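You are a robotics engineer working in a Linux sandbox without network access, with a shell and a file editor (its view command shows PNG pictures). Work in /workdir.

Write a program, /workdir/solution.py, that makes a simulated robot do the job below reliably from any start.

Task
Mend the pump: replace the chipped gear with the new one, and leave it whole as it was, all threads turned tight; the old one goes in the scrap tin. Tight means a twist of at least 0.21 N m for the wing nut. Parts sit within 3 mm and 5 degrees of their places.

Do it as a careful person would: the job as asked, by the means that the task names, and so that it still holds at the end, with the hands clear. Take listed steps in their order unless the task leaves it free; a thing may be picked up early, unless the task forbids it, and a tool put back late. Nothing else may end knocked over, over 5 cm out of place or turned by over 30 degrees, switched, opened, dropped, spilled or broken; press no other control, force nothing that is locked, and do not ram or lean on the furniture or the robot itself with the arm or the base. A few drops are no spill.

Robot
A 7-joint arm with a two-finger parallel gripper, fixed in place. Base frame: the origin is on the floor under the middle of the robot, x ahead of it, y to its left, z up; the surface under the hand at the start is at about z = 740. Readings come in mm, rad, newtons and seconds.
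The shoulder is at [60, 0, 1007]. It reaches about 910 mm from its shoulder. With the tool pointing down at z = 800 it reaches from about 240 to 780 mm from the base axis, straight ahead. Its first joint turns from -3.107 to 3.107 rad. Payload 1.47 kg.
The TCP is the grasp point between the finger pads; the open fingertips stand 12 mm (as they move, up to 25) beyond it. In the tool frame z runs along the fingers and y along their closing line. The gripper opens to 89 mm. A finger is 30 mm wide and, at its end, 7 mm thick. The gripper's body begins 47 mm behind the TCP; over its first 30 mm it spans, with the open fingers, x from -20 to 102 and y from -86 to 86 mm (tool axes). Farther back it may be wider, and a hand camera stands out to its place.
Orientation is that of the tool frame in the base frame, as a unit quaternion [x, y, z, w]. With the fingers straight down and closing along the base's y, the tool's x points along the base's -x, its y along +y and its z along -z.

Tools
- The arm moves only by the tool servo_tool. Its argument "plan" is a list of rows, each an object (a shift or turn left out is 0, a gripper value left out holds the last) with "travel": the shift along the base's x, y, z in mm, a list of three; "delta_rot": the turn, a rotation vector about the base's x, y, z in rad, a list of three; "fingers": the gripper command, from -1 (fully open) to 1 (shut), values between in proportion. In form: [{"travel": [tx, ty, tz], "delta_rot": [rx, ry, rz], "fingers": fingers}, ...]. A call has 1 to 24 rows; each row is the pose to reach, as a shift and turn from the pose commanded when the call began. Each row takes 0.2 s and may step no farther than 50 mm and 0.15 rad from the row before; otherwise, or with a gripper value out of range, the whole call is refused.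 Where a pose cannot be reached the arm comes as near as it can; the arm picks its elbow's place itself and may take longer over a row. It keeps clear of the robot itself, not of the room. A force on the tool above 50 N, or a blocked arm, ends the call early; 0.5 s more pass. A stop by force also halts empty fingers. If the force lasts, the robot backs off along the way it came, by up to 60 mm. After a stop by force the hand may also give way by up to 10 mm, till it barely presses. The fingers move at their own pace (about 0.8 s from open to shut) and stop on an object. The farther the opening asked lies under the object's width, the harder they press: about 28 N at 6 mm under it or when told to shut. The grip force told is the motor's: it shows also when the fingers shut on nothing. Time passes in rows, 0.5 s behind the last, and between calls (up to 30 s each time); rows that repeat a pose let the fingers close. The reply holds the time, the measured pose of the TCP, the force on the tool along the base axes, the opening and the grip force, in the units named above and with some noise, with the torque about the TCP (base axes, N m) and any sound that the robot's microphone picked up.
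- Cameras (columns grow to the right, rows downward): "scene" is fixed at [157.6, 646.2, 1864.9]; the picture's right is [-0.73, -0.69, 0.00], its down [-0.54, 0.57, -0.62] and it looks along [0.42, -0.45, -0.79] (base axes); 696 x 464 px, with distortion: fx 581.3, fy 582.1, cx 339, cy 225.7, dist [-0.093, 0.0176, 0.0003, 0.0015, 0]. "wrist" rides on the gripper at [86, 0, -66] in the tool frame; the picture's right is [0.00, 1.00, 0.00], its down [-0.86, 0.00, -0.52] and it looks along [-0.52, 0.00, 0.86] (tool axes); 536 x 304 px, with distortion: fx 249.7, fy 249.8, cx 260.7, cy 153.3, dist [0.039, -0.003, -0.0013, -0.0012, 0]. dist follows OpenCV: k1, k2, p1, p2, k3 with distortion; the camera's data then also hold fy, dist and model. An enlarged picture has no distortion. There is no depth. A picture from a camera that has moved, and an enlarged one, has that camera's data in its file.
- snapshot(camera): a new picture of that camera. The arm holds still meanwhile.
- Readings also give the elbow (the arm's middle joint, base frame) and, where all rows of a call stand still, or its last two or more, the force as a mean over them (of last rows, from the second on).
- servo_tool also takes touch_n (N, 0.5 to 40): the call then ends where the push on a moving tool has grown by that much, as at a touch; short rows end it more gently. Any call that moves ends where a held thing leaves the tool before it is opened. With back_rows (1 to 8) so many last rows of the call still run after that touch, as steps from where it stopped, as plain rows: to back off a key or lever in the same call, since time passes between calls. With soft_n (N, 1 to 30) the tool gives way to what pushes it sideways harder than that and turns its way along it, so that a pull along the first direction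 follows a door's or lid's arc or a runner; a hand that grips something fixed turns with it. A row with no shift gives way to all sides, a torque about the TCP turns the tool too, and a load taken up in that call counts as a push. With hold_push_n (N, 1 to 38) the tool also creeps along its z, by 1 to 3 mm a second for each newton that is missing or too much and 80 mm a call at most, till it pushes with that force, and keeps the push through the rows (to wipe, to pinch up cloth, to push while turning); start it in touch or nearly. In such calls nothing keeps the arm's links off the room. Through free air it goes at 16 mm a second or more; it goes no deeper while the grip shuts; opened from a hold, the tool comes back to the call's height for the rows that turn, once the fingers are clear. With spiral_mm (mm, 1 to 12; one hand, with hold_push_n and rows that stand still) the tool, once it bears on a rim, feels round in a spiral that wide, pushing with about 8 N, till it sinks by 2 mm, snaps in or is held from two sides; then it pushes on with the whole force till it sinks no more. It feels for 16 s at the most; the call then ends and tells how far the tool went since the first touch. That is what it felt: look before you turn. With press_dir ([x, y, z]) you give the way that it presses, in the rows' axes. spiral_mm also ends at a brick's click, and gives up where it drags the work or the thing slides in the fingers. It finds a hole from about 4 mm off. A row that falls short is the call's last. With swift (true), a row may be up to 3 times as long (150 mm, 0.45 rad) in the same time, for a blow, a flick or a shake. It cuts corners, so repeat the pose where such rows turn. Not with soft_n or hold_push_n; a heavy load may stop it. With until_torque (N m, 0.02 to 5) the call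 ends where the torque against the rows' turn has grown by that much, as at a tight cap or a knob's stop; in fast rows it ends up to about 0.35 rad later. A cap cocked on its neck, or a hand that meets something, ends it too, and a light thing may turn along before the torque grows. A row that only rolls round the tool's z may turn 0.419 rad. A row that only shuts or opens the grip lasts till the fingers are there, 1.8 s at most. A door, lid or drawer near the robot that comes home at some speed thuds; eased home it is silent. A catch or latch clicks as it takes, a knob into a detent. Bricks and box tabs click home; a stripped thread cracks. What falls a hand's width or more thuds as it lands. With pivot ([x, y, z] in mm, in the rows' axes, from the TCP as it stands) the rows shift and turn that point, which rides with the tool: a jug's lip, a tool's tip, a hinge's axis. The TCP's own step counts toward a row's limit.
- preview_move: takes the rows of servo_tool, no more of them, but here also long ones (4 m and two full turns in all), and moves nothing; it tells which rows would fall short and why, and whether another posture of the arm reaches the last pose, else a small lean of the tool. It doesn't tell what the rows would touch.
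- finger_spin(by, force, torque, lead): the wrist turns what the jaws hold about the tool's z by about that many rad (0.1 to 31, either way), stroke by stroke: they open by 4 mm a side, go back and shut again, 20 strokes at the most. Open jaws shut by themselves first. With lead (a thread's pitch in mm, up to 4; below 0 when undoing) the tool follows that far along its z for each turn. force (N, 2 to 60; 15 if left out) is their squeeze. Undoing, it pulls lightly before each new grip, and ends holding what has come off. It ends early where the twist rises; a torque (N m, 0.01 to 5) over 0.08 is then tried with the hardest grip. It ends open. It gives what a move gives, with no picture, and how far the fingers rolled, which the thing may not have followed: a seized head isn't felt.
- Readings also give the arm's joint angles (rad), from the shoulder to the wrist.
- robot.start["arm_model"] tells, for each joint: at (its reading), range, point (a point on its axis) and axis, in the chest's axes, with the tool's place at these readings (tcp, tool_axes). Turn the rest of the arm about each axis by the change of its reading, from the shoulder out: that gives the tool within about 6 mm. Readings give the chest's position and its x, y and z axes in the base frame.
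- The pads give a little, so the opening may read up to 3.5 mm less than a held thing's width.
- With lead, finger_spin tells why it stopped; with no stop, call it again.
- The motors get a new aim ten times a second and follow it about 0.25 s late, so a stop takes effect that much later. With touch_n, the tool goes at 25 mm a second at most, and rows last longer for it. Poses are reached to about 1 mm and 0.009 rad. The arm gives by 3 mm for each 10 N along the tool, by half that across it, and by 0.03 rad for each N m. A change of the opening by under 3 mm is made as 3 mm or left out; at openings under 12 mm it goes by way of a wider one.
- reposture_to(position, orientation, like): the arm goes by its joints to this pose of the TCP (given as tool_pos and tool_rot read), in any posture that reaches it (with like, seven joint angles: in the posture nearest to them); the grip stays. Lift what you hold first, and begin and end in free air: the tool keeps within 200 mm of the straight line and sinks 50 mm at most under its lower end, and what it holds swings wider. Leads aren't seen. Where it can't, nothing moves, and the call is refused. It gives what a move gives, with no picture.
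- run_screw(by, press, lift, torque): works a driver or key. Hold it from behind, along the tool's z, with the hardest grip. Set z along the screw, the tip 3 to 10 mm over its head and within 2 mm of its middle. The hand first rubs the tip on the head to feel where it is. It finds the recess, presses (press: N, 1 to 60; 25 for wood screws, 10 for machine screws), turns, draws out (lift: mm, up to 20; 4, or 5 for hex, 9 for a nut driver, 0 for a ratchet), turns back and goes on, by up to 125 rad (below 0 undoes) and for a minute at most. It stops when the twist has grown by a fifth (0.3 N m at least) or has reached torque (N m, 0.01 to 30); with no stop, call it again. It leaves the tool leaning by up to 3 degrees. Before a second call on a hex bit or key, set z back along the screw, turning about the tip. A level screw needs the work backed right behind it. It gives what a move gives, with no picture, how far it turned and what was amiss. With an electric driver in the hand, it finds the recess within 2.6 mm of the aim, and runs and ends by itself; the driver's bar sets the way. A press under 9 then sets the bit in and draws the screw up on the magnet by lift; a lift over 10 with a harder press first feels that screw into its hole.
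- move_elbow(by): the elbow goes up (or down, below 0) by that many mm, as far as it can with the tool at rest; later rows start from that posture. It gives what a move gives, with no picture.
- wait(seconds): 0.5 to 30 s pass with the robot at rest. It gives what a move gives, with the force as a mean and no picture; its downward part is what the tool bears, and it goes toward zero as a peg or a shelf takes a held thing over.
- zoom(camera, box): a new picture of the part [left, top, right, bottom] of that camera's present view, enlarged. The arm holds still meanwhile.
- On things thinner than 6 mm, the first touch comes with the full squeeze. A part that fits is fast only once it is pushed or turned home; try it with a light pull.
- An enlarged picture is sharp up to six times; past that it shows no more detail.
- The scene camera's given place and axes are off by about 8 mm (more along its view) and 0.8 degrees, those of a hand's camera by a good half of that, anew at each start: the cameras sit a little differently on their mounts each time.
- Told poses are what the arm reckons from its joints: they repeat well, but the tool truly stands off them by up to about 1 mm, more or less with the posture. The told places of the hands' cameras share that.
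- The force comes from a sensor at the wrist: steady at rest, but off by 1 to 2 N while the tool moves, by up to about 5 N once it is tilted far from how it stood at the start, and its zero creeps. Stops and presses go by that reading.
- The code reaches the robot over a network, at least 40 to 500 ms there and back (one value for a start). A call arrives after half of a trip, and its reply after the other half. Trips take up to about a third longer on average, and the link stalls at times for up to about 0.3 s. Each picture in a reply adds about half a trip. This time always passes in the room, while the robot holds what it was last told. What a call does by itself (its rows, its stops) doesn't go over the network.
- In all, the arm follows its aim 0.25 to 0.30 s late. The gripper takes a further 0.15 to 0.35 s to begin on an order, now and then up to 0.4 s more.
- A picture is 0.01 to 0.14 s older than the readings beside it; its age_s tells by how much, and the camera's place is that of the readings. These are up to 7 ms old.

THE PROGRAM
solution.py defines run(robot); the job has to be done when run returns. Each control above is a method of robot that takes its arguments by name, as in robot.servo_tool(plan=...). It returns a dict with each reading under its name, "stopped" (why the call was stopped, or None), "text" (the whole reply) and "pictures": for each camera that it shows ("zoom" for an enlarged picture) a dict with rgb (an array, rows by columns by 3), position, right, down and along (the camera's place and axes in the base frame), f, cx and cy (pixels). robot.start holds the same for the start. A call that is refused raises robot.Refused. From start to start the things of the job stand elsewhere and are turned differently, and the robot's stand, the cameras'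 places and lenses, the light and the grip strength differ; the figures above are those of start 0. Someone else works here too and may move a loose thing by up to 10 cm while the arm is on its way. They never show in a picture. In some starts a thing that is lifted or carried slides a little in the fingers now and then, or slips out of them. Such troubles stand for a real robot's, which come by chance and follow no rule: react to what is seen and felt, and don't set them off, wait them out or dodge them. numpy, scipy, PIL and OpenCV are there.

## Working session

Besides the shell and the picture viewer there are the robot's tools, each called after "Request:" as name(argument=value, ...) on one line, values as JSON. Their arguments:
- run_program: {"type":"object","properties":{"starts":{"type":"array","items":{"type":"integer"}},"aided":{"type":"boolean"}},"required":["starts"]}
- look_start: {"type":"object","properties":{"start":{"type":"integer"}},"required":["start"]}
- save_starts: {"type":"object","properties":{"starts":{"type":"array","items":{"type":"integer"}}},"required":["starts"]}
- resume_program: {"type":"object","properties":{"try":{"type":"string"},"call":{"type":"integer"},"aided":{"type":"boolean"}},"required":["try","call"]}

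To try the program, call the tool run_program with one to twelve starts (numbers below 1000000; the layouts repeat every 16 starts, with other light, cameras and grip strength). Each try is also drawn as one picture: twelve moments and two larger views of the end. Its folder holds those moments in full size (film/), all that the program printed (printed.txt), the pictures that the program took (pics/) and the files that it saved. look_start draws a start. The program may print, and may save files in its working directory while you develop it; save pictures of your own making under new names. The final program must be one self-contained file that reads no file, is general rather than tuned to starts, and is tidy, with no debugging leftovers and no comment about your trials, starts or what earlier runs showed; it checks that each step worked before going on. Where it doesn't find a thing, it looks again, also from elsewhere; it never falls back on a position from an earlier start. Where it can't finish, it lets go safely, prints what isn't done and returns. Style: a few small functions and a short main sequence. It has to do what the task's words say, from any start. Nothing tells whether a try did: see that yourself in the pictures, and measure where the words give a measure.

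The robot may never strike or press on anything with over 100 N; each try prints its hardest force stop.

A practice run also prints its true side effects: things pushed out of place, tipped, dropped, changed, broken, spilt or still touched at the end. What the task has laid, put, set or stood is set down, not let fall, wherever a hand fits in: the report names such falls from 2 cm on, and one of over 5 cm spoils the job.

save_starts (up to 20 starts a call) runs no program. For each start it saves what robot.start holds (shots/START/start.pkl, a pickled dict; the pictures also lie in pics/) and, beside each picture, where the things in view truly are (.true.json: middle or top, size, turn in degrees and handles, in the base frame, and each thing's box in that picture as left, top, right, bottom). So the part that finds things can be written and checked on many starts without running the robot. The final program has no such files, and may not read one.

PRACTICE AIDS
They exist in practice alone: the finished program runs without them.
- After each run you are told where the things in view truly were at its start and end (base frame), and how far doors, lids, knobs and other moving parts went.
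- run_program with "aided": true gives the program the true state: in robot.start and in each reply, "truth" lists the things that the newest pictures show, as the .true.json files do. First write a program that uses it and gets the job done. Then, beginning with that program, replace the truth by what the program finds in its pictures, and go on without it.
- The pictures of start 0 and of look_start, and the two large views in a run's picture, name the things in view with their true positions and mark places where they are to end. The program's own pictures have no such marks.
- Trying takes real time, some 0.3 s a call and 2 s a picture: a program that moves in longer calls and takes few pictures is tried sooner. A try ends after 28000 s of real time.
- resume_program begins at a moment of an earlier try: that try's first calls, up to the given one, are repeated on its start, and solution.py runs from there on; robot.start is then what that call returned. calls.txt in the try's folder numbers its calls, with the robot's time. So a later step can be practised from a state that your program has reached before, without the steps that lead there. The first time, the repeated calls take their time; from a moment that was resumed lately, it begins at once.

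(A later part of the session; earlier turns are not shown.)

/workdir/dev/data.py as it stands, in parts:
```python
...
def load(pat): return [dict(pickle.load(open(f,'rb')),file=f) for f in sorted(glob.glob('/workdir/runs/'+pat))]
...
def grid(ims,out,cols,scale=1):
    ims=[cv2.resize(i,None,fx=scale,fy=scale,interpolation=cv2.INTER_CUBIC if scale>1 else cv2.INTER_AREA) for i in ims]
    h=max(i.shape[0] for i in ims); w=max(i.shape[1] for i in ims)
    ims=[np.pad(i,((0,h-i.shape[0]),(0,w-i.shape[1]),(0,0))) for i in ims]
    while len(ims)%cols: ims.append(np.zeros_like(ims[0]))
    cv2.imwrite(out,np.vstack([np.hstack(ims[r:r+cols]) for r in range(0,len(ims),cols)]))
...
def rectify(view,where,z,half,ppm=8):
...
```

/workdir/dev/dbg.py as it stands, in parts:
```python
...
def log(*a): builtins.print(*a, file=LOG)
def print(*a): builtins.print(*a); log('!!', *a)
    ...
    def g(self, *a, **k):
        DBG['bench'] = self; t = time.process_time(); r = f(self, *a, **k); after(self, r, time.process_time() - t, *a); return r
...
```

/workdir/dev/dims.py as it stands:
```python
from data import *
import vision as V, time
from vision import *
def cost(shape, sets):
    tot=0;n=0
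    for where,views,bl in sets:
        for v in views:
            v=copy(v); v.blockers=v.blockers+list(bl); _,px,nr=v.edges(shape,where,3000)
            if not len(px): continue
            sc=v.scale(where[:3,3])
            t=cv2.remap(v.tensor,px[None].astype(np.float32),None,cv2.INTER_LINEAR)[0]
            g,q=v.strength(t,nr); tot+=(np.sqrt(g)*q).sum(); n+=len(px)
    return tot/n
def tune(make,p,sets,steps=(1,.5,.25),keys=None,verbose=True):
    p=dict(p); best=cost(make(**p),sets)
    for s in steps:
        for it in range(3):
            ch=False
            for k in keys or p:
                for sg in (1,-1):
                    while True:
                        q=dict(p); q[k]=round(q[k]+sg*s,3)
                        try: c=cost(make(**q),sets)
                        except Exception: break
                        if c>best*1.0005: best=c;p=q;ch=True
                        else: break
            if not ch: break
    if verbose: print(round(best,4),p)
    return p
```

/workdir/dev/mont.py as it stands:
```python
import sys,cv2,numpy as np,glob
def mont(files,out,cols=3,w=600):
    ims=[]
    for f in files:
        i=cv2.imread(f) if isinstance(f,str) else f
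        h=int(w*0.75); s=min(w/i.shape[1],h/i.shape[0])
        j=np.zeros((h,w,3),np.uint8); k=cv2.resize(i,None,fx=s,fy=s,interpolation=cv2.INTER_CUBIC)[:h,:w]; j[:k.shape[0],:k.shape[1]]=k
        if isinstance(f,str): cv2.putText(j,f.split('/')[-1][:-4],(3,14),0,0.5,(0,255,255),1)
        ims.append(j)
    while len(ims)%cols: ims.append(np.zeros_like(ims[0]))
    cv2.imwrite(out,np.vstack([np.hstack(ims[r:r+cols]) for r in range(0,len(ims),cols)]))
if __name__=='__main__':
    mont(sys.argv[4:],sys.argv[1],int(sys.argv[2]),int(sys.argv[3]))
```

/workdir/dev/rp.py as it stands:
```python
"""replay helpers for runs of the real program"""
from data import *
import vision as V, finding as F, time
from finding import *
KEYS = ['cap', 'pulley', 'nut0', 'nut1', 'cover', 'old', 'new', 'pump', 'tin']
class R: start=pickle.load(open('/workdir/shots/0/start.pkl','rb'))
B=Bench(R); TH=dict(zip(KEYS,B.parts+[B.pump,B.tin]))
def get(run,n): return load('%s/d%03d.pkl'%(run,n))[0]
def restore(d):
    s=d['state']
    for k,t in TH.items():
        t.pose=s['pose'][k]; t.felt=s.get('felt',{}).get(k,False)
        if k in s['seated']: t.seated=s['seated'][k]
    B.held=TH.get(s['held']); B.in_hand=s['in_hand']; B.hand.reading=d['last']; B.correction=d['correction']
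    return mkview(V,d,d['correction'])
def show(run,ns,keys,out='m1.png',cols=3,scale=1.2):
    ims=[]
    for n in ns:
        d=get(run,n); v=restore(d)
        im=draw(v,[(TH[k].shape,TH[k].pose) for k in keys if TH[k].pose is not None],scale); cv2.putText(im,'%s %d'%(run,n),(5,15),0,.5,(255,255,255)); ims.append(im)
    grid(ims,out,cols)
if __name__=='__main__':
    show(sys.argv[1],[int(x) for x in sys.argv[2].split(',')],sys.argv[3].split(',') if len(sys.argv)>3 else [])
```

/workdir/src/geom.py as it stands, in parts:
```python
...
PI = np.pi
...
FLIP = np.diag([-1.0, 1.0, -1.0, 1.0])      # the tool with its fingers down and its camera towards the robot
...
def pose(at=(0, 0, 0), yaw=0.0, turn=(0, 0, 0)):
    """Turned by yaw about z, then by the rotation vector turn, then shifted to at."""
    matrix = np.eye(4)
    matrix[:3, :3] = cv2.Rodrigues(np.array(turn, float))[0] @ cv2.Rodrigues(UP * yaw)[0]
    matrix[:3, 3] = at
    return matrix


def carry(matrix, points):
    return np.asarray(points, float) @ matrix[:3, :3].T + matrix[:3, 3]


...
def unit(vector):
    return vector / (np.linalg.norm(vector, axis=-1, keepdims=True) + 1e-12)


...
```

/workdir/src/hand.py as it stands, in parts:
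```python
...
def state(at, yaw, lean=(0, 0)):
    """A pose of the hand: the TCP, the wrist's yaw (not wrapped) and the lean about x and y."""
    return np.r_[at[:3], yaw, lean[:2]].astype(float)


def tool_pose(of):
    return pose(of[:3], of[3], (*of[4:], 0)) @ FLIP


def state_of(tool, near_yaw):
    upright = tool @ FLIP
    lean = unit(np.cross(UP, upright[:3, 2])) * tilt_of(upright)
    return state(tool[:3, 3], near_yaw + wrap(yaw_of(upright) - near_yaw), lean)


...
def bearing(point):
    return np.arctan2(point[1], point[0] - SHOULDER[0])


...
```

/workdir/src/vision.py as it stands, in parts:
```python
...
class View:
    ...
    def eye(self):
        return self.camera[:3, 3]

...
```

View /workdir/runs/016_start6/film.png

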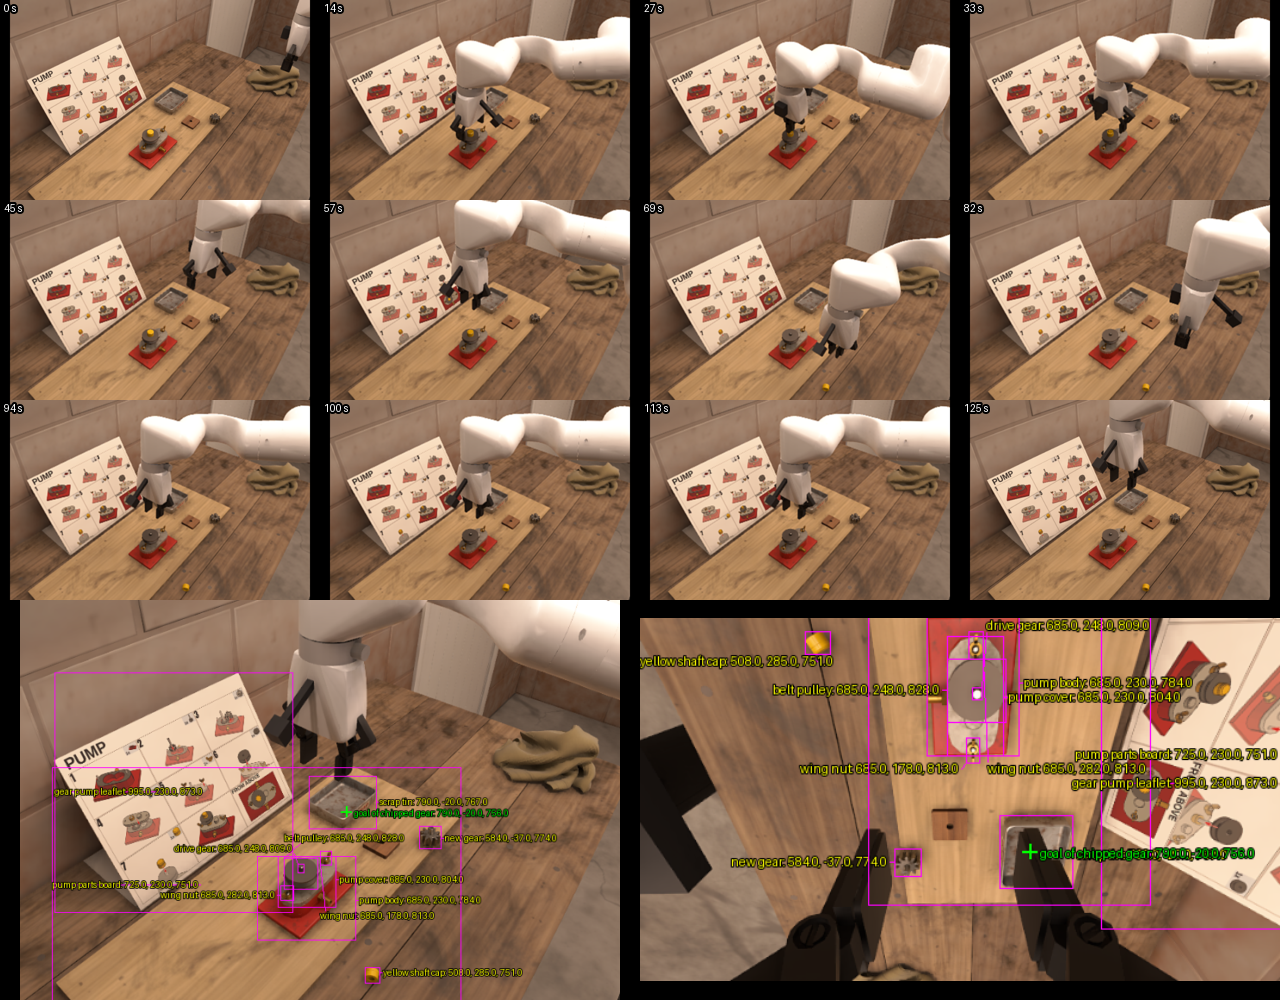

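```bash
cd /workdir/dev; export PYTHONDONTWRITEBYTECODE=1; cat > t9.py <<'E'
from data import *
for run in ('016_start2','016_start1'):
    last=None
    for f in sorted(glob.glob('/workdir/runs/'+run+'/d*.pkl')):
        d=pickle.load(open(f,'rb')); j=np.array(d['last']['joint angles'])
        if last is None or abs(j-last)[:5].max()>0.45: print(f[-8:-4],j.round(2),np.round(d['last']['tool_pos']),np.round(d['last']['elbow'])); last=j
E
python t9.py
```

```text
d001 [ 0.78  0.07 -0.48  1.84  0.04  1.24 -2.83] [ 531.  152. 1010.] [ 125.   30. 1296.]
d005 [ 1.11  0.7  -0.81  1.42  0.52  1.24  0.06] [589. 320. 913.] [ 190.  178. 1207.]
d007 [ 0.47 -0.37  0.06  2.2   0.02  1.31 -2.82] [ 377.  190. 1039.] [   8.  -23. 1299.]
d014 [ 0.54  0.44 -0.06  1.49  0.03  1.21 -1.09] [586. 280. 956.] [ 209.   85. 1250.]
d035 [-0.08  0.48  0.59  1.71 -0.3   1.04 -1.55] [586. 228. 891.] [ 236.   14. 1247.]
d067 [ 0.44  0.76  0.66  0.95 -0.43  1.56 -2.62] [ 522.  454. 1008.] [ 256.  128. 1191.]
d074 [-0.34 -0.06  0.45  1.99  0.03  1.21 -2.82] [ 517.   59. 1008.] [  95.   12. 1302.]
d081 [ 0.12  0.4   0.3   1.41 -0.12  1.35  1.59] [ 612.  199. 1008.] [ 219.   34. 1256.]
d089 [-0.52  0.33  1.19  1.74 -0.32  1.29 -2.57] [ 516.  252. 1008.] [ 183.  -15. 1278.]
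d096 [-0.03  0.51  0.83  1.4  -0.38  1.39 -1.3 ] [ 549.  323. 1007.] [ 235.   34. 1245.]
d103 [ 0.33  0.85  0.95  0.93 -0.65  1.62 -2.54] [ 522.  453. 1007.] [ 273.  119. 1178.]
d110 [-1.12 -0.16  1.17  1.98  0.16  1.22 -2.92] [ 516.   58. 1008.] [  92.   44. 1300.]
d117 [-0.15  0.47  0.66  1.4  -0.28  1.37  1.69] [ 612.  199. 1008.] [ 231.    7. 1250.]
d125 [-0.56  0.37  1.25  1.73 -0.36  1.3  -2.54] [ 516.  252. 1008.] [ 188.  -22. 1275.]
d132 [-0.04  0.52  0.87  1.4  -0.4   1.4  -1.28] [ 549.  323. 1008.] [ 238.   32. 1243.]
d139 [ 0.32  0.85  0.98  0.94 -0.67  1.62 -2.54] [ 521.  454. 1008.] [ 274.  117. 1178.]
d146 [-1.55  0.3   1.81  1.97 -0.31  1.26 -2.55] [ 517.   60. 1008.] [ 113.  -74. 1290.]
d153 [-1.94 -0.94  1.62  1.35  0.94  1.66  1.02] [ 612.  199. 1008.] [ 195.  203. 1178.]
d160 [-2.25 -0.47  2.6   1.57  0.25  1.18 -1.26] [585. 263. 938.] [ 190.  118. 1247.]
d170 [-2.39  0.42  2.42  2.52 -0.33  0.97 -0.25] [416.   0. 912.] [  22.  -82. 1291.]
d173 [-2.18 -0.52  2.53  1.48  0.3   1.24 -1.25] [586. 282. 952.] [ 189.  132. 1240.]
d182 [-2.07  0.33  2.58  2.53 -0.22  0.91 -1.97] [376. 170. 900.] [  59.  -61. 1298.]
d185 [-2.18 -0.52  2.52  1.48  0.31  1.24 -1.27] [586. 282. 952.] [ 189.  132. 1241.]
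d187 [-1.89  0.01  2.57  2.24 -0.    0.91 -0.88] [406. 280. 905.] [ 100.   31. 1300.]
d192 [-2.18 -0.51  2.52  1.49  0.3   1.24 -1.26] [585. 282. 952.] [ 188.  131. 1242.]
d001 [ 0.78  0.06 -0.48  1.85  0.03  1.23 -2.82] [ 530.  152. 1010.] [ 123.   28. 1296.]
d003 [ 0.7   0.59 -0.35  1.42  0.21  1.16 -2.9 ] [621. 267. 908.] [ 228.  119. 1222.]
d005 [ 0.98  0.82 -0.86  1.28  0.61  1.31  0.04] [640. 269. 908.] [ 226.  174. 1182.]
d007 [ 0.62 -0.3  -0.16  2.14 -0.05  1.3  -2.75] [ 416.  162. 1038.] [  34.  -29. 1302.]
d013 [ 0.67  0.56 -0.41  1.35  0.22  1.28 -1.32] [635. 230. 956.] [ 227.  106. 1229.]
d024 [ 0.34  0.66  0.16  1.35 -0.1   1.14 -1.68] [635. 281. 891.] [ 264.   82. 1208.]
d034 [-0.13  0.27  0.61  1.63 -0.16  1.28 -2.7 ] [ 564.  207. 1009.] [ 183.   14. 1278.]
d048 [ 0.36  0.78  0.65  0.91 -0.44  1.57 -2.63] [ 568.  407. 1009.] [ 269.  113. 1186.]
d055 [-0.43  0.11  0.48  1.8  -0.05  1.23 -2.76] [ 567.   13. 1008.] [ 142.  -11. 1293.]
d062 [ 0.15  0.49  0.12  1.27 -0.06  1.39  1.56] [ 653.  144. 1009.] [ 240.   34. 1241.]
d072 [-0.05  0.96  0.56  0.72 -0.45  1.54 -1.79] [738. 111. 951.] [ 327.   15. 1138.]
d073 [ 0.42  0.28  0.43  1.88 -0.13  1.01 -1.71] [426. 387. 912.] [ 167.   71. 1276.]
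d076 [ 0.11  0.91  0.14  0.74 -0.11  1.49 -1.9 ] [737. 111. 949.] [ 321.   35. 1146.]
d077 [ 0.57  0.24  0.27  1.91 -0.08  1.   -0.68] [417. 386. 913.] [ 153.   77. 1279.]
d080 [ 0.1   0.91  0.16  0.74 -0.12  1.5  -1.9 ] [738. 112. 949.] [ 322.   34. 1145.]
d081 [ 0.62  0.24  0.1   1.91 -0.03  0.99  0.21] [457. 346. 912.] [ 154.   74. 1280.]
d084 [ 0.1   0.92  0.17  0.73 -0.14  1.5  -1.89] [738. 110. 949.] [ 322.   34. 1144.]
d085 [ 0.5   0.48  0.41  1.6  -0.2   1.11 -1.65] [458. 436. 912.] [ 206.  104. 1244.]
d088 [ 0.09  0.91  0.19  0.75 -0.15  1.49 -1.89] [738. 110. 950.] [ 321.   32. 1146.]
d089 [-0.06 -0.38  0.08  2.58  0.03  0.95 -1.58] [398.   5. 914.] [-1.000e+00  8.000e+00  1.298e+03]
```

```bash
cd /workdir/dev; export PYTHONDONTWRITEBYTECODE=1; cat > t9.py <<'E'
from t8 import *
import re
def nums(run,pat): return [int(x) for x in re.findall(r'zoom d(\d+)\n    '+pat,open('../runs/%s/log.txt'%run).read())]
ims=[]
d=get('016_start0',81); v=restore(d); ims.append(rectify(v,pose((585,180,751.5),PI/2),42,(45,30),9))
for run,n in [('016_start0',nums('016_start0','REFINE2 \S+ chipped')[0]),('016_start0',nums('016_start0','REFINE1f \S+ new')[0])]:
    d=get(run,n); v=restore(d); ims.append(rectify(v,B.pump.pose,42,(45,30),9))
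n=nums('016_start0','REFINE2 \S+ new')[0]; d=get('016_start0',n); v=restore(d); ims.append(rectify(v,B.new.pose,28,(45,30),9))
for run in ('016_start0','016_start2'):
    n=nums(run,'REFINE1 \S+ scrap')[0]; d=get(run,n); v=restore(d); t=tr(d,'scrap tin')[0]
    ims.append(rectify(v,pose(np.array(t['centre'])-[0,0,15],np.radians(t['yaw'])),30,(80,60),5))
grid(ims,'m1.png',2)
E
python t9.py
```

```text
/workdir/dev/t9.py:6: SyntaxWarning: invalid escape sequence '\S'
  for run,n in [('016_start0',nums('016_start0','REFINE2 \S+ chipped')[0]),('016_start0',nums('016_start0','REFINE1f \S+ new')[0])]:
/workdir/dev/t9.py:6: SyntaxWarning: invalid escape sequence '\S'
  for run,n in [('016_start0',nums('016_start0','REFINE2 \S+ chipped')[0]),('016_start0',nums('016_start0','REFINE1f \S+ new')[0])]:
/workdir/dev/t9.py:8: SyntaxWarning: invalid escape sequence '\S'
  n=nums('016_start0','REFINE2 \S+ new')[0]; d=get('016_start0',n); v=restore(d); ims.append(rectify(v,B.new.pose,28,(45,30),9))
/workdir/dev/t9.py:10: SyntaxWarning: invalid escape sequence '\S'
  n=nums(run,'REFINE1 \S+ scrap')[0]; d=get(run,n); v=restore(d); t=tr(d,'scrap tin')[0]
```

View /workdir/dev/m1.png

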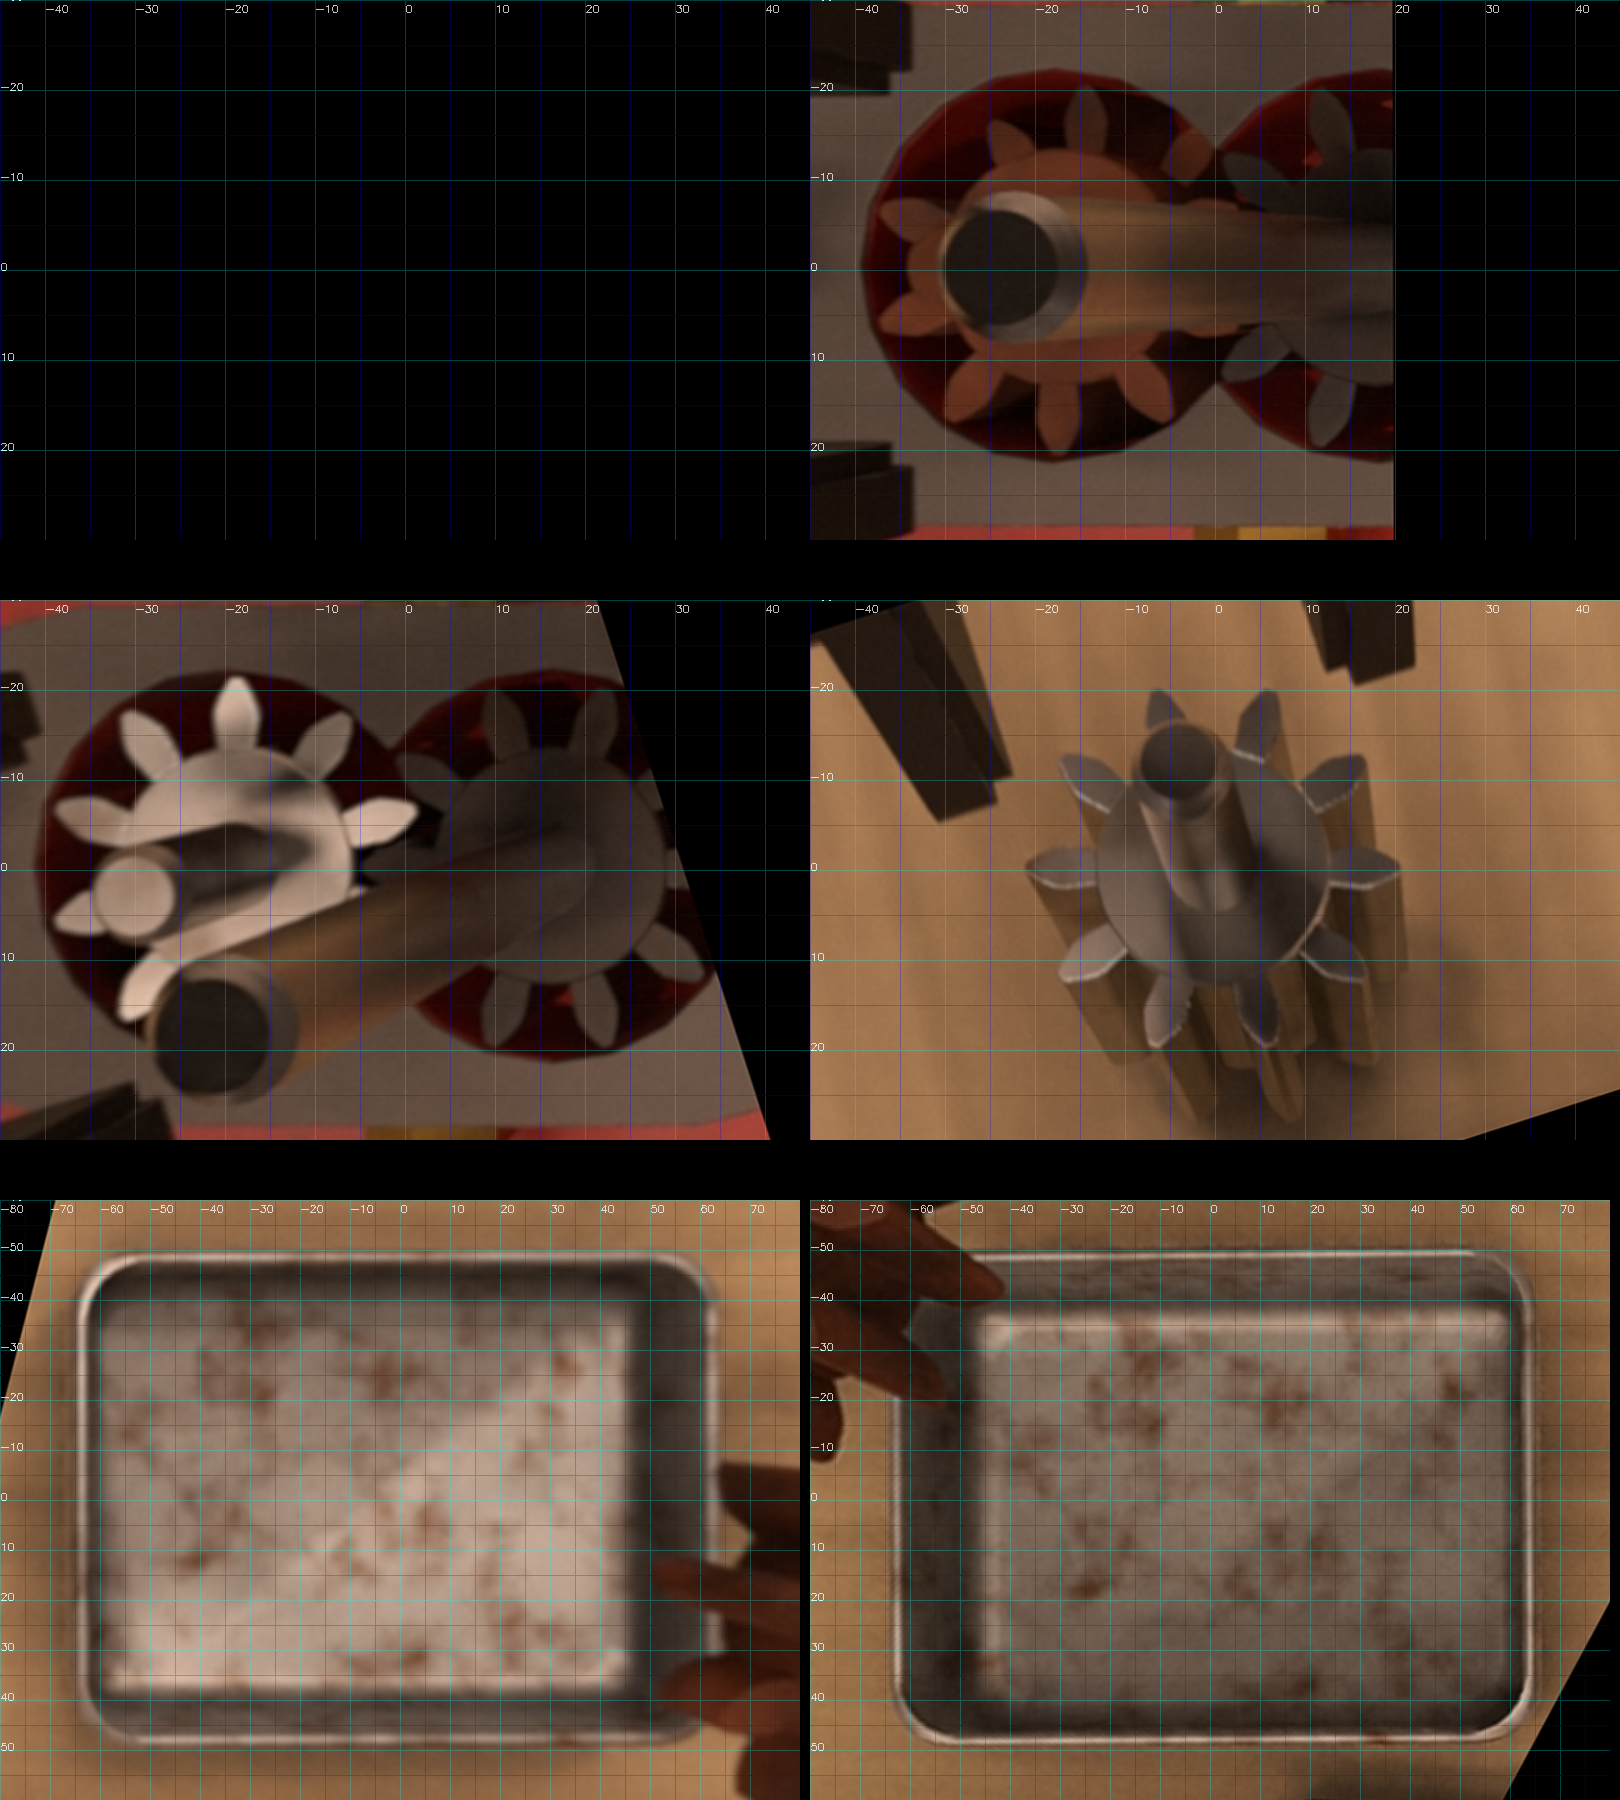

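```bash
cd /workdir/dev; export PYTHONDONTWRITEBYTECODE=1; cat > ik.py <<'E'
from rp import *
M=R.start['arm_model']; AT=np.array(M['at']); AX=unit(np.array(M['axis'])); PT=np.array(M['point'])+[0,0,1007]; RG=np.array(M['range'])
T0=np.eye(4); T0[:3,:3]=np.array(M['tool_axes']).T; T0[:3,3]=np.array(M['tcp'])+[0,0,1007]
def fk(q):
    T=np.eye(4); ax=[];pt=[]
    for a,p,d in zip(AX,PT,q-AT):
        ax.append(T[:3,:3]@a); pt.append(carry(T,p)); T=T@pose(p)@pose(turn=a*d)@pose(-p)
    return T@T0,np.array(ax),np.array(pt)
def ik(q,goal):
    for _ in range(30):
        T,ax,pt=fk(q); e=np.r_[(goal-T)[:3,3]/300,Rotation.from_matrix(goal[:3,:3]@T[:3,:3].T).as_rotvec()]
        if abs(e).max()<1e-4: break
        J=np.vstack([np.cross(ax,T[:3,3]-pt).T/300,ax.T]); q=np.clip(q+J.T@np.linalg.solve(J@J.T+1e-4*np.eye(6),e),*RG.T)
    return q,abs(e).max(),pt
if __name__=='__main__':
  for at in [(400,150),(430,330),(520,0),(540,400)]:
    az=bearing(at)
    for d in (-120,-90,-60,-30,0,30,60,90,120):
        yaw=az-PI+np.radians(d); g=state_of(pose((*at,765),yaw)@pose(turn=(0,1.22,0))@FLIP,yaw)
        q=np.array([az,.1,0,1.5,0,1.2,az-yaw-PI]); a=state((*at,900),yaw); b=g.copy(); b[2]=900; worst=0;step=0
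        q,_,_=ik(q,tool_pose(a))
        for s in np.r_[np.linspace(a,b,12),np.linspace(b,g,5)]:
            q2,e,pt=ik(q,tool_pose(s)); worst=max(worst,e); step=max(step,abs(q2-q).max()); q=q2
        print(at,d,'cam up' if tool_pose(g)[2,0]>0 else 'cam down',q.round(2),'err %.3f step %.2f'%(worst,step),'wrist',pt[5].round(),'elbow',pt[3].round())
E
python ik.py
```

```text
(400, 150) -120 cam up [ 0.66  0.83  0.18  1.77 -0.69  1.73  2.89] err 0.000 step 0.11 wrist [404. 357. 919.] elbow [ 252.  161. 1168.]
(400, 150) -90 cam up [ 0.61  0.67  0.36  2.14 -1.09  1.58  2.92] err 0.000 step 0.13 wrist [302. 332. 919.] elbow [ 230.  142. 1206.]
(400, 150) -60 cam up [ 0.28  0.61  0.71  2.51 -1.62  1.59  2.98] err 0.000 step 0.18 wrist [227. 262. 920.] elbow [ 243.   88. 1225.]
(400, 150) -30 cam up [-0.59 -1.66  2.15  2.93 -0.26 -0.44  2.35] err 0.000 step 0.23 wrist [182. 119. 900.] elbow [-156.  197.  953.]
(400, 150) 0 cam up [ 0.41  1.15  0.01  2.79 -0.   -1.66 -0.01] err 0.331 step 0.34 wrist [149.  40. 783.] elbow [ 325.  115. 1078.]
(400, 150) 30 cam up [ 1.42 -1.66 -2.15  2.93  0.25 -0.44 -2.35] err 0.000 step 0.23 wrist [230.  10. 900.] elbow [  60. -293.  953.]
(400, 150) 60 cam up [ 0.55  0.61 -0.71  2.51  1.62  1.59 -2.98] err 0.000 step 0.18 wrist [366. -53. 920.] elbow [ 248.   76. 1225.]
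(400, 150) 90 cam up [ 0.22  0.67 -0.36  2.14  1.09  1.58 -2.92] err 0.000 step 0.13 wrist [468. -45. 919.] elbow [ 279.   30. 1206.]
(400, 150) 120 cam up [ 0.17  0.83 -0.18  1.77  0.69  1.73 -2.89] err 0.000 step 0.11 wrist [556.  13. 919.] elbow [ 308.   34. 1168.]
(430, 330) -120 cam up [ 1.12  1.17 -0.08  1.12 -0.64  1.87  2.56] err 0.000 step 0.11 wrist [347. 527. 910.] elbow [ 191.  259. 1074.]
(430, 330) -90 cam up [ 1.19  0.85 -0.05  1.73 -1.    1.47  2.62] err 0.000 step 0.14 wrist [263. 461. 912.] elbow [ 156.  236. 1160.]
(430, 330) -60 cam up [ 1.12  0.63  0.03  2.17 -1.55  1.22  2.77] err 0.000 step 0.17 wrist [224. 369. 916.] elbow [ 152.  195. 1212.]
(430, 330) -30 cam up [ 0.88  0.49  0.13  2.47 -2.28  1.14  2.95] err 0.000 step 0.33 wrist [231. 274. 920.] elbow [ 171.  146. 1241.]
(430, 330) 0 cam up [ 0.72  0.97  0.01  2.49 -0.   -1.54 -0.01] err 0.000 step 0.23 wrist [237. 159. 779.] elbow [ 264.  180. 1128.]
(430, 330) 30 cam up [ 0.57  0.49 -0.13  2.47  2.28  1.14 -2.95] err 0.000 step 0.33 wrist [352. 139. 920.] elbow [ 218.   94. 1241.]
(430, 330) 60 cam up [ 0.33  0.63 -0.03  2.17  1.55  1.22 -2.77] err 0.000 step 0.17 wrist [445. 121. 916.] elbow [ 264.   69. 1212.]
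(430, 330) 90 cam up [ 0.26  0.85  0.05  1.73  1.    1.47 -2.62] err 0.000 step 0.14 wrist [541. 149. 912.] elbow [ 306.   69. 1160.]
(430, 330) 120 cam up [ 0.34  1.17  0.08  1.12  0.64  1.87 -2.56] err 0.000 step 0.11 wrist [616. 225. 910.] elbow [ 332.  100. 1074.]
(520, 0) -120 cam up [ 0.36  1.04 -0.01  1.35 -0.66  1.81  2.67] err 0.000 step 0.11 wrist [594. 198. 913.] elbow [ 321.   98. 1110.]
(520, 0) -90 cam up [ 0.4   0.78  0.06  1.86 -1.04  1.49  2.71] err 0.000 step 0.14 wrist [488. 208. 915.] elbow [ 283.   98. 1178.]
(520, 0) -60 cam up [ 0.28  0.59  0.19  2.27 -1.58  1.31  2.83] err 0.000 step 0.17 wrist [397. 168. 918.] elbow [ 255.   66. 1222.]
(520, 0) -30 cam up [-0.08  0.47  0.38  2.59 -2.29  1.26  2.93] err 0.000 step 0.33 wrist [334.  90. 920.] elbow [ 236.    6. 1247.]
(520, 0) 0 cam up [-0.    1.    0.    2.58 -0.   -1.65 -0.  ] err 0.000 step 0.24 wrist [262.   0. 779.] elbow [ 3.340e+02 -1.000e+00  1.122e+03]
(520, 0) 30 cam up [ 0.08  0.47 -0.38  2.59  2.3   1.27 -2.93] err 0.000 step 0.33 wrist [334. -90. 920.] elbow [ 236.   -6. 1247.]
(520, 0) 60 cam up [-0.28  0.59 -0.19  2.27  1.58  1.31 -2.83] err 0.000 step 0.17 wrist [ 397. -168.  918.] elbow [ 255.  -66. 1222.]
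(520, 0) 90 cam up [-0.4   0.78 -0.06  1.86  1.04  1.49 -2.71] err 0.000 step 0.14 wrist [ 488. -208.  915.] elbow [ 283.  -98. 1178.]
(520, 0) 120 cam up [-0.36  1.04  0.01  1.35  0.66  1.81 -2.67] err 0.000 step 0.11 wrist [ 594. -198.  913.] elbow [ 321.  -98. 1110.]
(540, 400) -120 cam up [ 3.05 -2.02 -3.05 -0.05  2.36 -1.66 -1.06] err 3.147 step 5.79 wrist [643. -55. 769.] elbow [300. -16. 832.]
(540, 400) -90 cam up [ 1.23  1.25 -0.34  1.04 -0.79  1.48  2.25] err 0.000 step 0.10 wrist [357. 528. 895.] elbow [ 175.  271. 1051.]
(540, 400) -60 cam up [ 1.37  0.94 -0.45  1.71 -1.27  0.91  2.49] err 0.000 step 0.14 wrist [326. 430. 907.] elbow [ 135.  254. 1143.]
(540, 400) -30 cam up [ 1.45  0.84 -0.62  1.96 -2.15  0.6   3.05] err 0.001 step 0.36 wrist [338. 359. 921.] elbow [ 120.  242. 1170.]
(540, 400) 0 cam up [ 0.7   1.01 -0.    2.09  0.   -1.18  0.  ] err 0.000 step 0.20 wrist [342. 235. 779.] elbow [ 272.  177. 1118.]
(540, 400) 30 cam up [-0.06  0.84  0.62  1.96  2.15  0.6  -3.05] err 0.001 step 0.36 wrist [463. 209. 921.] elbow [ 308.   16. 1170.]
(540, 400) 60 cam up [ 0.02  0.94  0.45  1.71  1.27  0.91 -2.49] err 0.000 step 0.14 wrist [531. 184. 907.] elbow [ 323.   28. 1143.]
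(540, 400) 90 cam up [ 0.16  1.25  0.34  1.04  0.79  1.48 -2.25] err 0.000 step 0.10 wrist [632. 197. 895.] elbow [ 347.   64. 1051.]
(540, 400) 120 cam up [ 3.05 -2.02 -0.05  3.02  3.01  3.11 -1.58] err 2.423 step 6.11 wrist [  56.  -62. 1126.] elbow [340. -51. 919.]
```

```bash
cd /workdir; ls; ls src dev; wc -l src/*.py; cat src/geom.py src/parts.py
```

```text
dev
pics
runs
shots
solution.py
src
start0
dev:
aid.py
aided.py
aided_lib.py
all_scene.png
all_wrist.png
base.py
build.py
cal12.pkl
cal12.py
cal14.pkl
cal14.py
data.py
dbg.py
dims.py
ik.py
m1.png
m2.png
mk.sh
mont.py
p1.py
p2.py
rp.py
show.sh
t1.py
t2.py
t3.py
t4.py
t5.py
t6.py
t7.py
t8.py
t9.py

src:
finding.py
geom.py
hand.py
job.py
parts.py
skills.py
vision.py
  183 src/finding.py
  149 src/geom.py
  128 src/hand.py
  118 src/job.py
   59 src/parts.py
  238 src/skills.py
  196 src/vision.py
 1071 total
from copy import copy
from itertools import product

import cv2
import numpy as np
from scipy.spatial import ConvexHull, KDTree
from scipy.spatial.transform import Rotation

PI = np.pi
UP = np.array([0.0, 0.0, 1.0])
FLIP = np.diag([-1.0, 1.0, -1.0, 1.0])      # the tool with its fingers down and its camera towards the robot
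inverse = np.linalg.inv


# ---------------------------------------------------------------- poses (4 x 4 matrices, mm and rad)

def pose(at=(0, 0, 0), yaw=0.0, turn=(0, 0, 0)):
    """Turned by yaw about z, then by the rotation vector turn, then shifted to at."""
    matrix = np.eye(4)
    matrix[:3, :3] = cv2.Rodrigues(np.array(turn, float))[0] @ cv2.Rodrigues(UP * yaw)[0]
    matrix[:3, 3] = at
    return matrix


def carry(matrix, points):
    return np.asarray(points, float) @ matrix[:3, :3].T + matrix[:3, 3]


def nudged(matrix, change):
    """The pose shifted by change[:3] and turned about its own origin by change[3:]."""
    result = pose(matrix[:3, 3] + change[:3], turn=change[3:])
    result[:3, :3] = result[:3, :3] @ matrix[:3, :3]
    return result


def yaw_of(matrix):
    return np.arctan2(matrix[1, 0] - matrix[0, 1], matrix[0, 0] + matrix[1, 1])


def tilt_of(matrix):
    return np.arccos(np.clip(matrix[2, 2], -1, 1))


def wrap(angle, period=2 * PI):
    return (angle + period / 2) % period - period / 2


def unit(vector):
    return vector / (np.linalg.norm(vector, axis=-1, keepdims=True) + 1e-12)


def apart(a, b):
    """Level distance between two points."""
    return np.hypot(a[0] - b[0], a[1] - b[1])


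# ---------------------------------------------------------------- shapes

def circle(radius, x=0.0, sides=32):
    angles = np.arange(sides) * 2 * PI / sides
    return np.c_[x + radius * np.cos(angles), radius * np.sin(angles)]


def mirrored(quarter):
    """A whole outline from its part in the first quadrant."""
    half = np.vstack([quarter, np.array(quarter)[::-1] * [-1, 1]])
    return np.vstack([half, -half])


def level(outline, z):
    return np.c_[outline, np.full(len(outline), float(z))]


def prism(outline, low, high):
    return np.vstack([level(outline, low), level(outline, high)])


def lathe(*profile, x=0.0):
    """A convex turned solid from its (radius, height) pairs."""
    return np.vstack([level(circle(radius, x), z) for radius, z in profile])


def rim(radius, z, x=0.0, facing=1):
    """The edge of a bore in a face that looks up (1) or down (-1)."""
    return level(circle(radius, x), z), facing


class Shape:
    """Points along the edges of convex solids, and along rims drawn on their level faces."""

    def __init__(self, solids, rims=(), spacing=1.0):
        self.solids, self.rims, self.planes, edges = list(solids), list(rims), [], []
        for corners in self.solids:
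            hull = ConvexHull(corners)
            self.planes.append(np.unique(hull.equations.round(5), axis=0))
            for face, neighbours in enumerate(hull.neighbors):
                for k, other in enumerate(neighbours):
                    normals = hull.equations[[face, other], :3]
                    if other > face and normals[0] @ normals[1] < 0.9999:
                        edges.append((*corners[np.delete(hull.simplices[face], k)], *normals))
        for ring, facing in self.rims:
            edges += [(a, b, UP * facing, UP * facing) for a, b in zip(ring, np.roll(ring, 1, axis=0))]
        samples = []
        for a, b, left, right in edges:
            count = max(1, round(np.linalg.norm(b - a) / spacing))
            samples += [(a + (b - a) * (i + 0.5) / count, unit(b - a), left, right) for i in range(count)]
        self.points, self.tangents, self.left, self.right = np.array(samples).transpose(1, 0, 2)
        bend = (self.left * self.right).sum(1)
        self.sharp = (bend < 0.8) | (bend > 0.99995)
        self.corners = np.vstack(self.solids)
        self.centre = (self.corners.min(0) + self.corners.max(0)) / 2
        self.radius = np.linalg.norm(self.corners - self.centre, axis=1).max()

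    def middle(self, where):
        return carry(where, self.centre)

    def lowest(self, where):
        return carry(where, self.corners)[:, 2].min()

    def resting(self, tilt, yaw):
        """The pose in which it lies on the plane z = 0, with its middle over the origin."""
        turned = pose(yaw=yaw) @ pose(turn=(tilt, 0, 0))
        return pose(np.r_[-self.middle(turned)[:2], -self.lowest(turned)]) @ turned

    def hides(self, points, eye):
        """Which of the points lie behind this shape as seen from the eye, all in its own frame."""
        hidden = np.zeros(len(points), bool)
        for planes in self.planes:
            start = points @ planes[:, :3].T + planes[:, 3] + 0.12
            rate = planes[:, :3] @ eye + planes[:, 3] + 0.12 - start
            meet = -start / np.where(rate == 0, 1e-9, rate)
            hidden |= np.where(rate < 0, meet, 0).max(1) < np.where(rate < 0, 1, meet).min(1)
        return hidden

    def outline(self, eye, most):
        """The edge points that show from the eye, with their tangents."""
        sight = unit(eye - self.points)
        left, right = (sight * self.left).sum(1), (sight * self.right).sum(1)
        drawn = np.flatnonzero(np.where(self.sharp, np.maximum(left, right) > 0, left * right < 0))
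        drawn = drawn[np.linspace(0, len(drawn) - 1, min(most, len(drawn))).astype(int)]
        drawn = drawn[~self.hides(self.points[drawn], eye)]
        return self.points[drawn], self.tangents[drawn]


def joined(*placed, spacing=1.0):
    """One shape from (shape, pose) pairs."""
    solids = [carry(where, solid) for shape, where in placed for solid in shape.solids]
    rims = [(carry(where, ring), facing) for shape, where in placed for ring, facing in shape.rims]
    return Shape(solids, rims, spacing)
from geom import *


# ---------------------------------------------------------------- the things of the job (origin at the foot)

def arc(radius, x, y, degrees):
    return np.c_[x + radius * np.cos(np.radians(degrees)), y + radius * np.sin(np.radians(degrees))]


def teeth(low):
    flank = np.array([(12.5, 1.8), (16.5, 2.3), (18.5, 1.8), (20.8, 0.5)])
    tooth = prism(np.vstack([flank, flank * [1, -1]]), low, 28)
    return [lathe((13, low), (13, 28))] + [carry(pose(yaw=k * PI / 5), tooth) for k in range(10)]


OVAL = mirrored(arc(29, 34, 0, [0, 30, 60, 90]))
WING = np.array([(x, y, z) for x, z in [(5, 9), (8.3, 17), (13, 18), (14.6, 13.2), (10.3, 5), (5.4, 3.5)]
                 for y in (-1.5, 1.5)])
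CAP = Shape([lathe((10.5, 0), (10.9, 0.8), (10.9, 14.6), (9.2, 16))], [rim(9.15, 16), rim(5.3, 0, facing=-1)], 0.5)
PULLEY = Shape([lathe((11, 0), (11, 13)), lathe((28, 13), (28, 14), (20, 20)), lathe((20, 20), (28, 26), (28, 28))],
               [rim(5.3, 28), rim(5.3, 0, facing=-1)])
NUT = Shape([lathe((6.6, 0), (6.6, 9.1)), WING, WING * [-1, 1, 1]], [rim(3.6, 9.1), rim(3.6, 0, facing=-1)], 0.5)
COVER = Shape([prism(OVAL, 0, 10), lathe((11, 10), (11, 20), x=18), lathe((10.8, 10), (10.8, 18), (10, 19), x=-18)],
              [rim(5.5, 20, 18), rim(4, 10, 52), rim(4, 10, -52)])
GEAR = Shape([*teeth(8), lathe((3.8, 0), (5, 1.2), (5, 42.8), (3.8, 44))])
DRIVE = Shape(teeth(26))
BODY = Shape([prism(mirrored([(79.7, 49.7)]), 0.5, 9.5), prism(OVAL, 10, 42), lathe((5, 42), (5, 98.5), (3.5, 100), x=18),
              lathe((3, 42), (3, 63), (2, 64), x=52), lathe((3, 42), (3, 63), (2, 64), x=-52)], spacing=1.5)
TIN = Shape([prism(mirrored(arc(11.5, 52.5, 37.5, [0, 22, 45, 68, 90])), 0, 29.5)], spacing=2)
FINGER = Shape([prism(mirrored([(15, 3.5)]) + [0, 3.5], -45, 0), prism(mirrored([(15, 7)]) + [0, 7], -60, -13)], spacing=9)


def reach(gap):
    """How far the fingertips stand beyond the TCP at that opening."""
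    return np.interp(gap, [0, 8, 14, 22, 30, 40, 56, 70, 89], [24.6, 25.1, 25.5, 25.5, 25.1, 24.3, 21.9, 19, 12.3])


class Thing:
    """period: the turn after which it looks the same (0 if round); tilts: those it can rest at, in degrees;
    felt: whether it stands upright at a height that is known by touch."""

    def __init__(self, name, shape, period, tilts=(0,)):
        self.name, self.shape, self.period, self.pose, self.felt = name, shape, period, None, False
        self.rests = [shape.resting(np.radians(tilt), yaw) for tilt in tilts
                      for yaw in np.arange(0, 2 * PI if tilt % 180 else period + 0.01, PI / 20)]

    @property
    def middle(self):
        return self.shape.middle(self.pose)


class Part(Thing):
    """seat: its place on the pump; slide: how far it must rise from there to be free; grip: the opening and
    the fingertips' height over its foot when held from above."""

    def __init__(self, name, shape, period, tilts, seat, slide, grip):
        super().__init__(name, shape, period, tilts)
        self.seat, self.slide, self.seated = pose(seat), slide, True
        self.width, self.tips = grip
```

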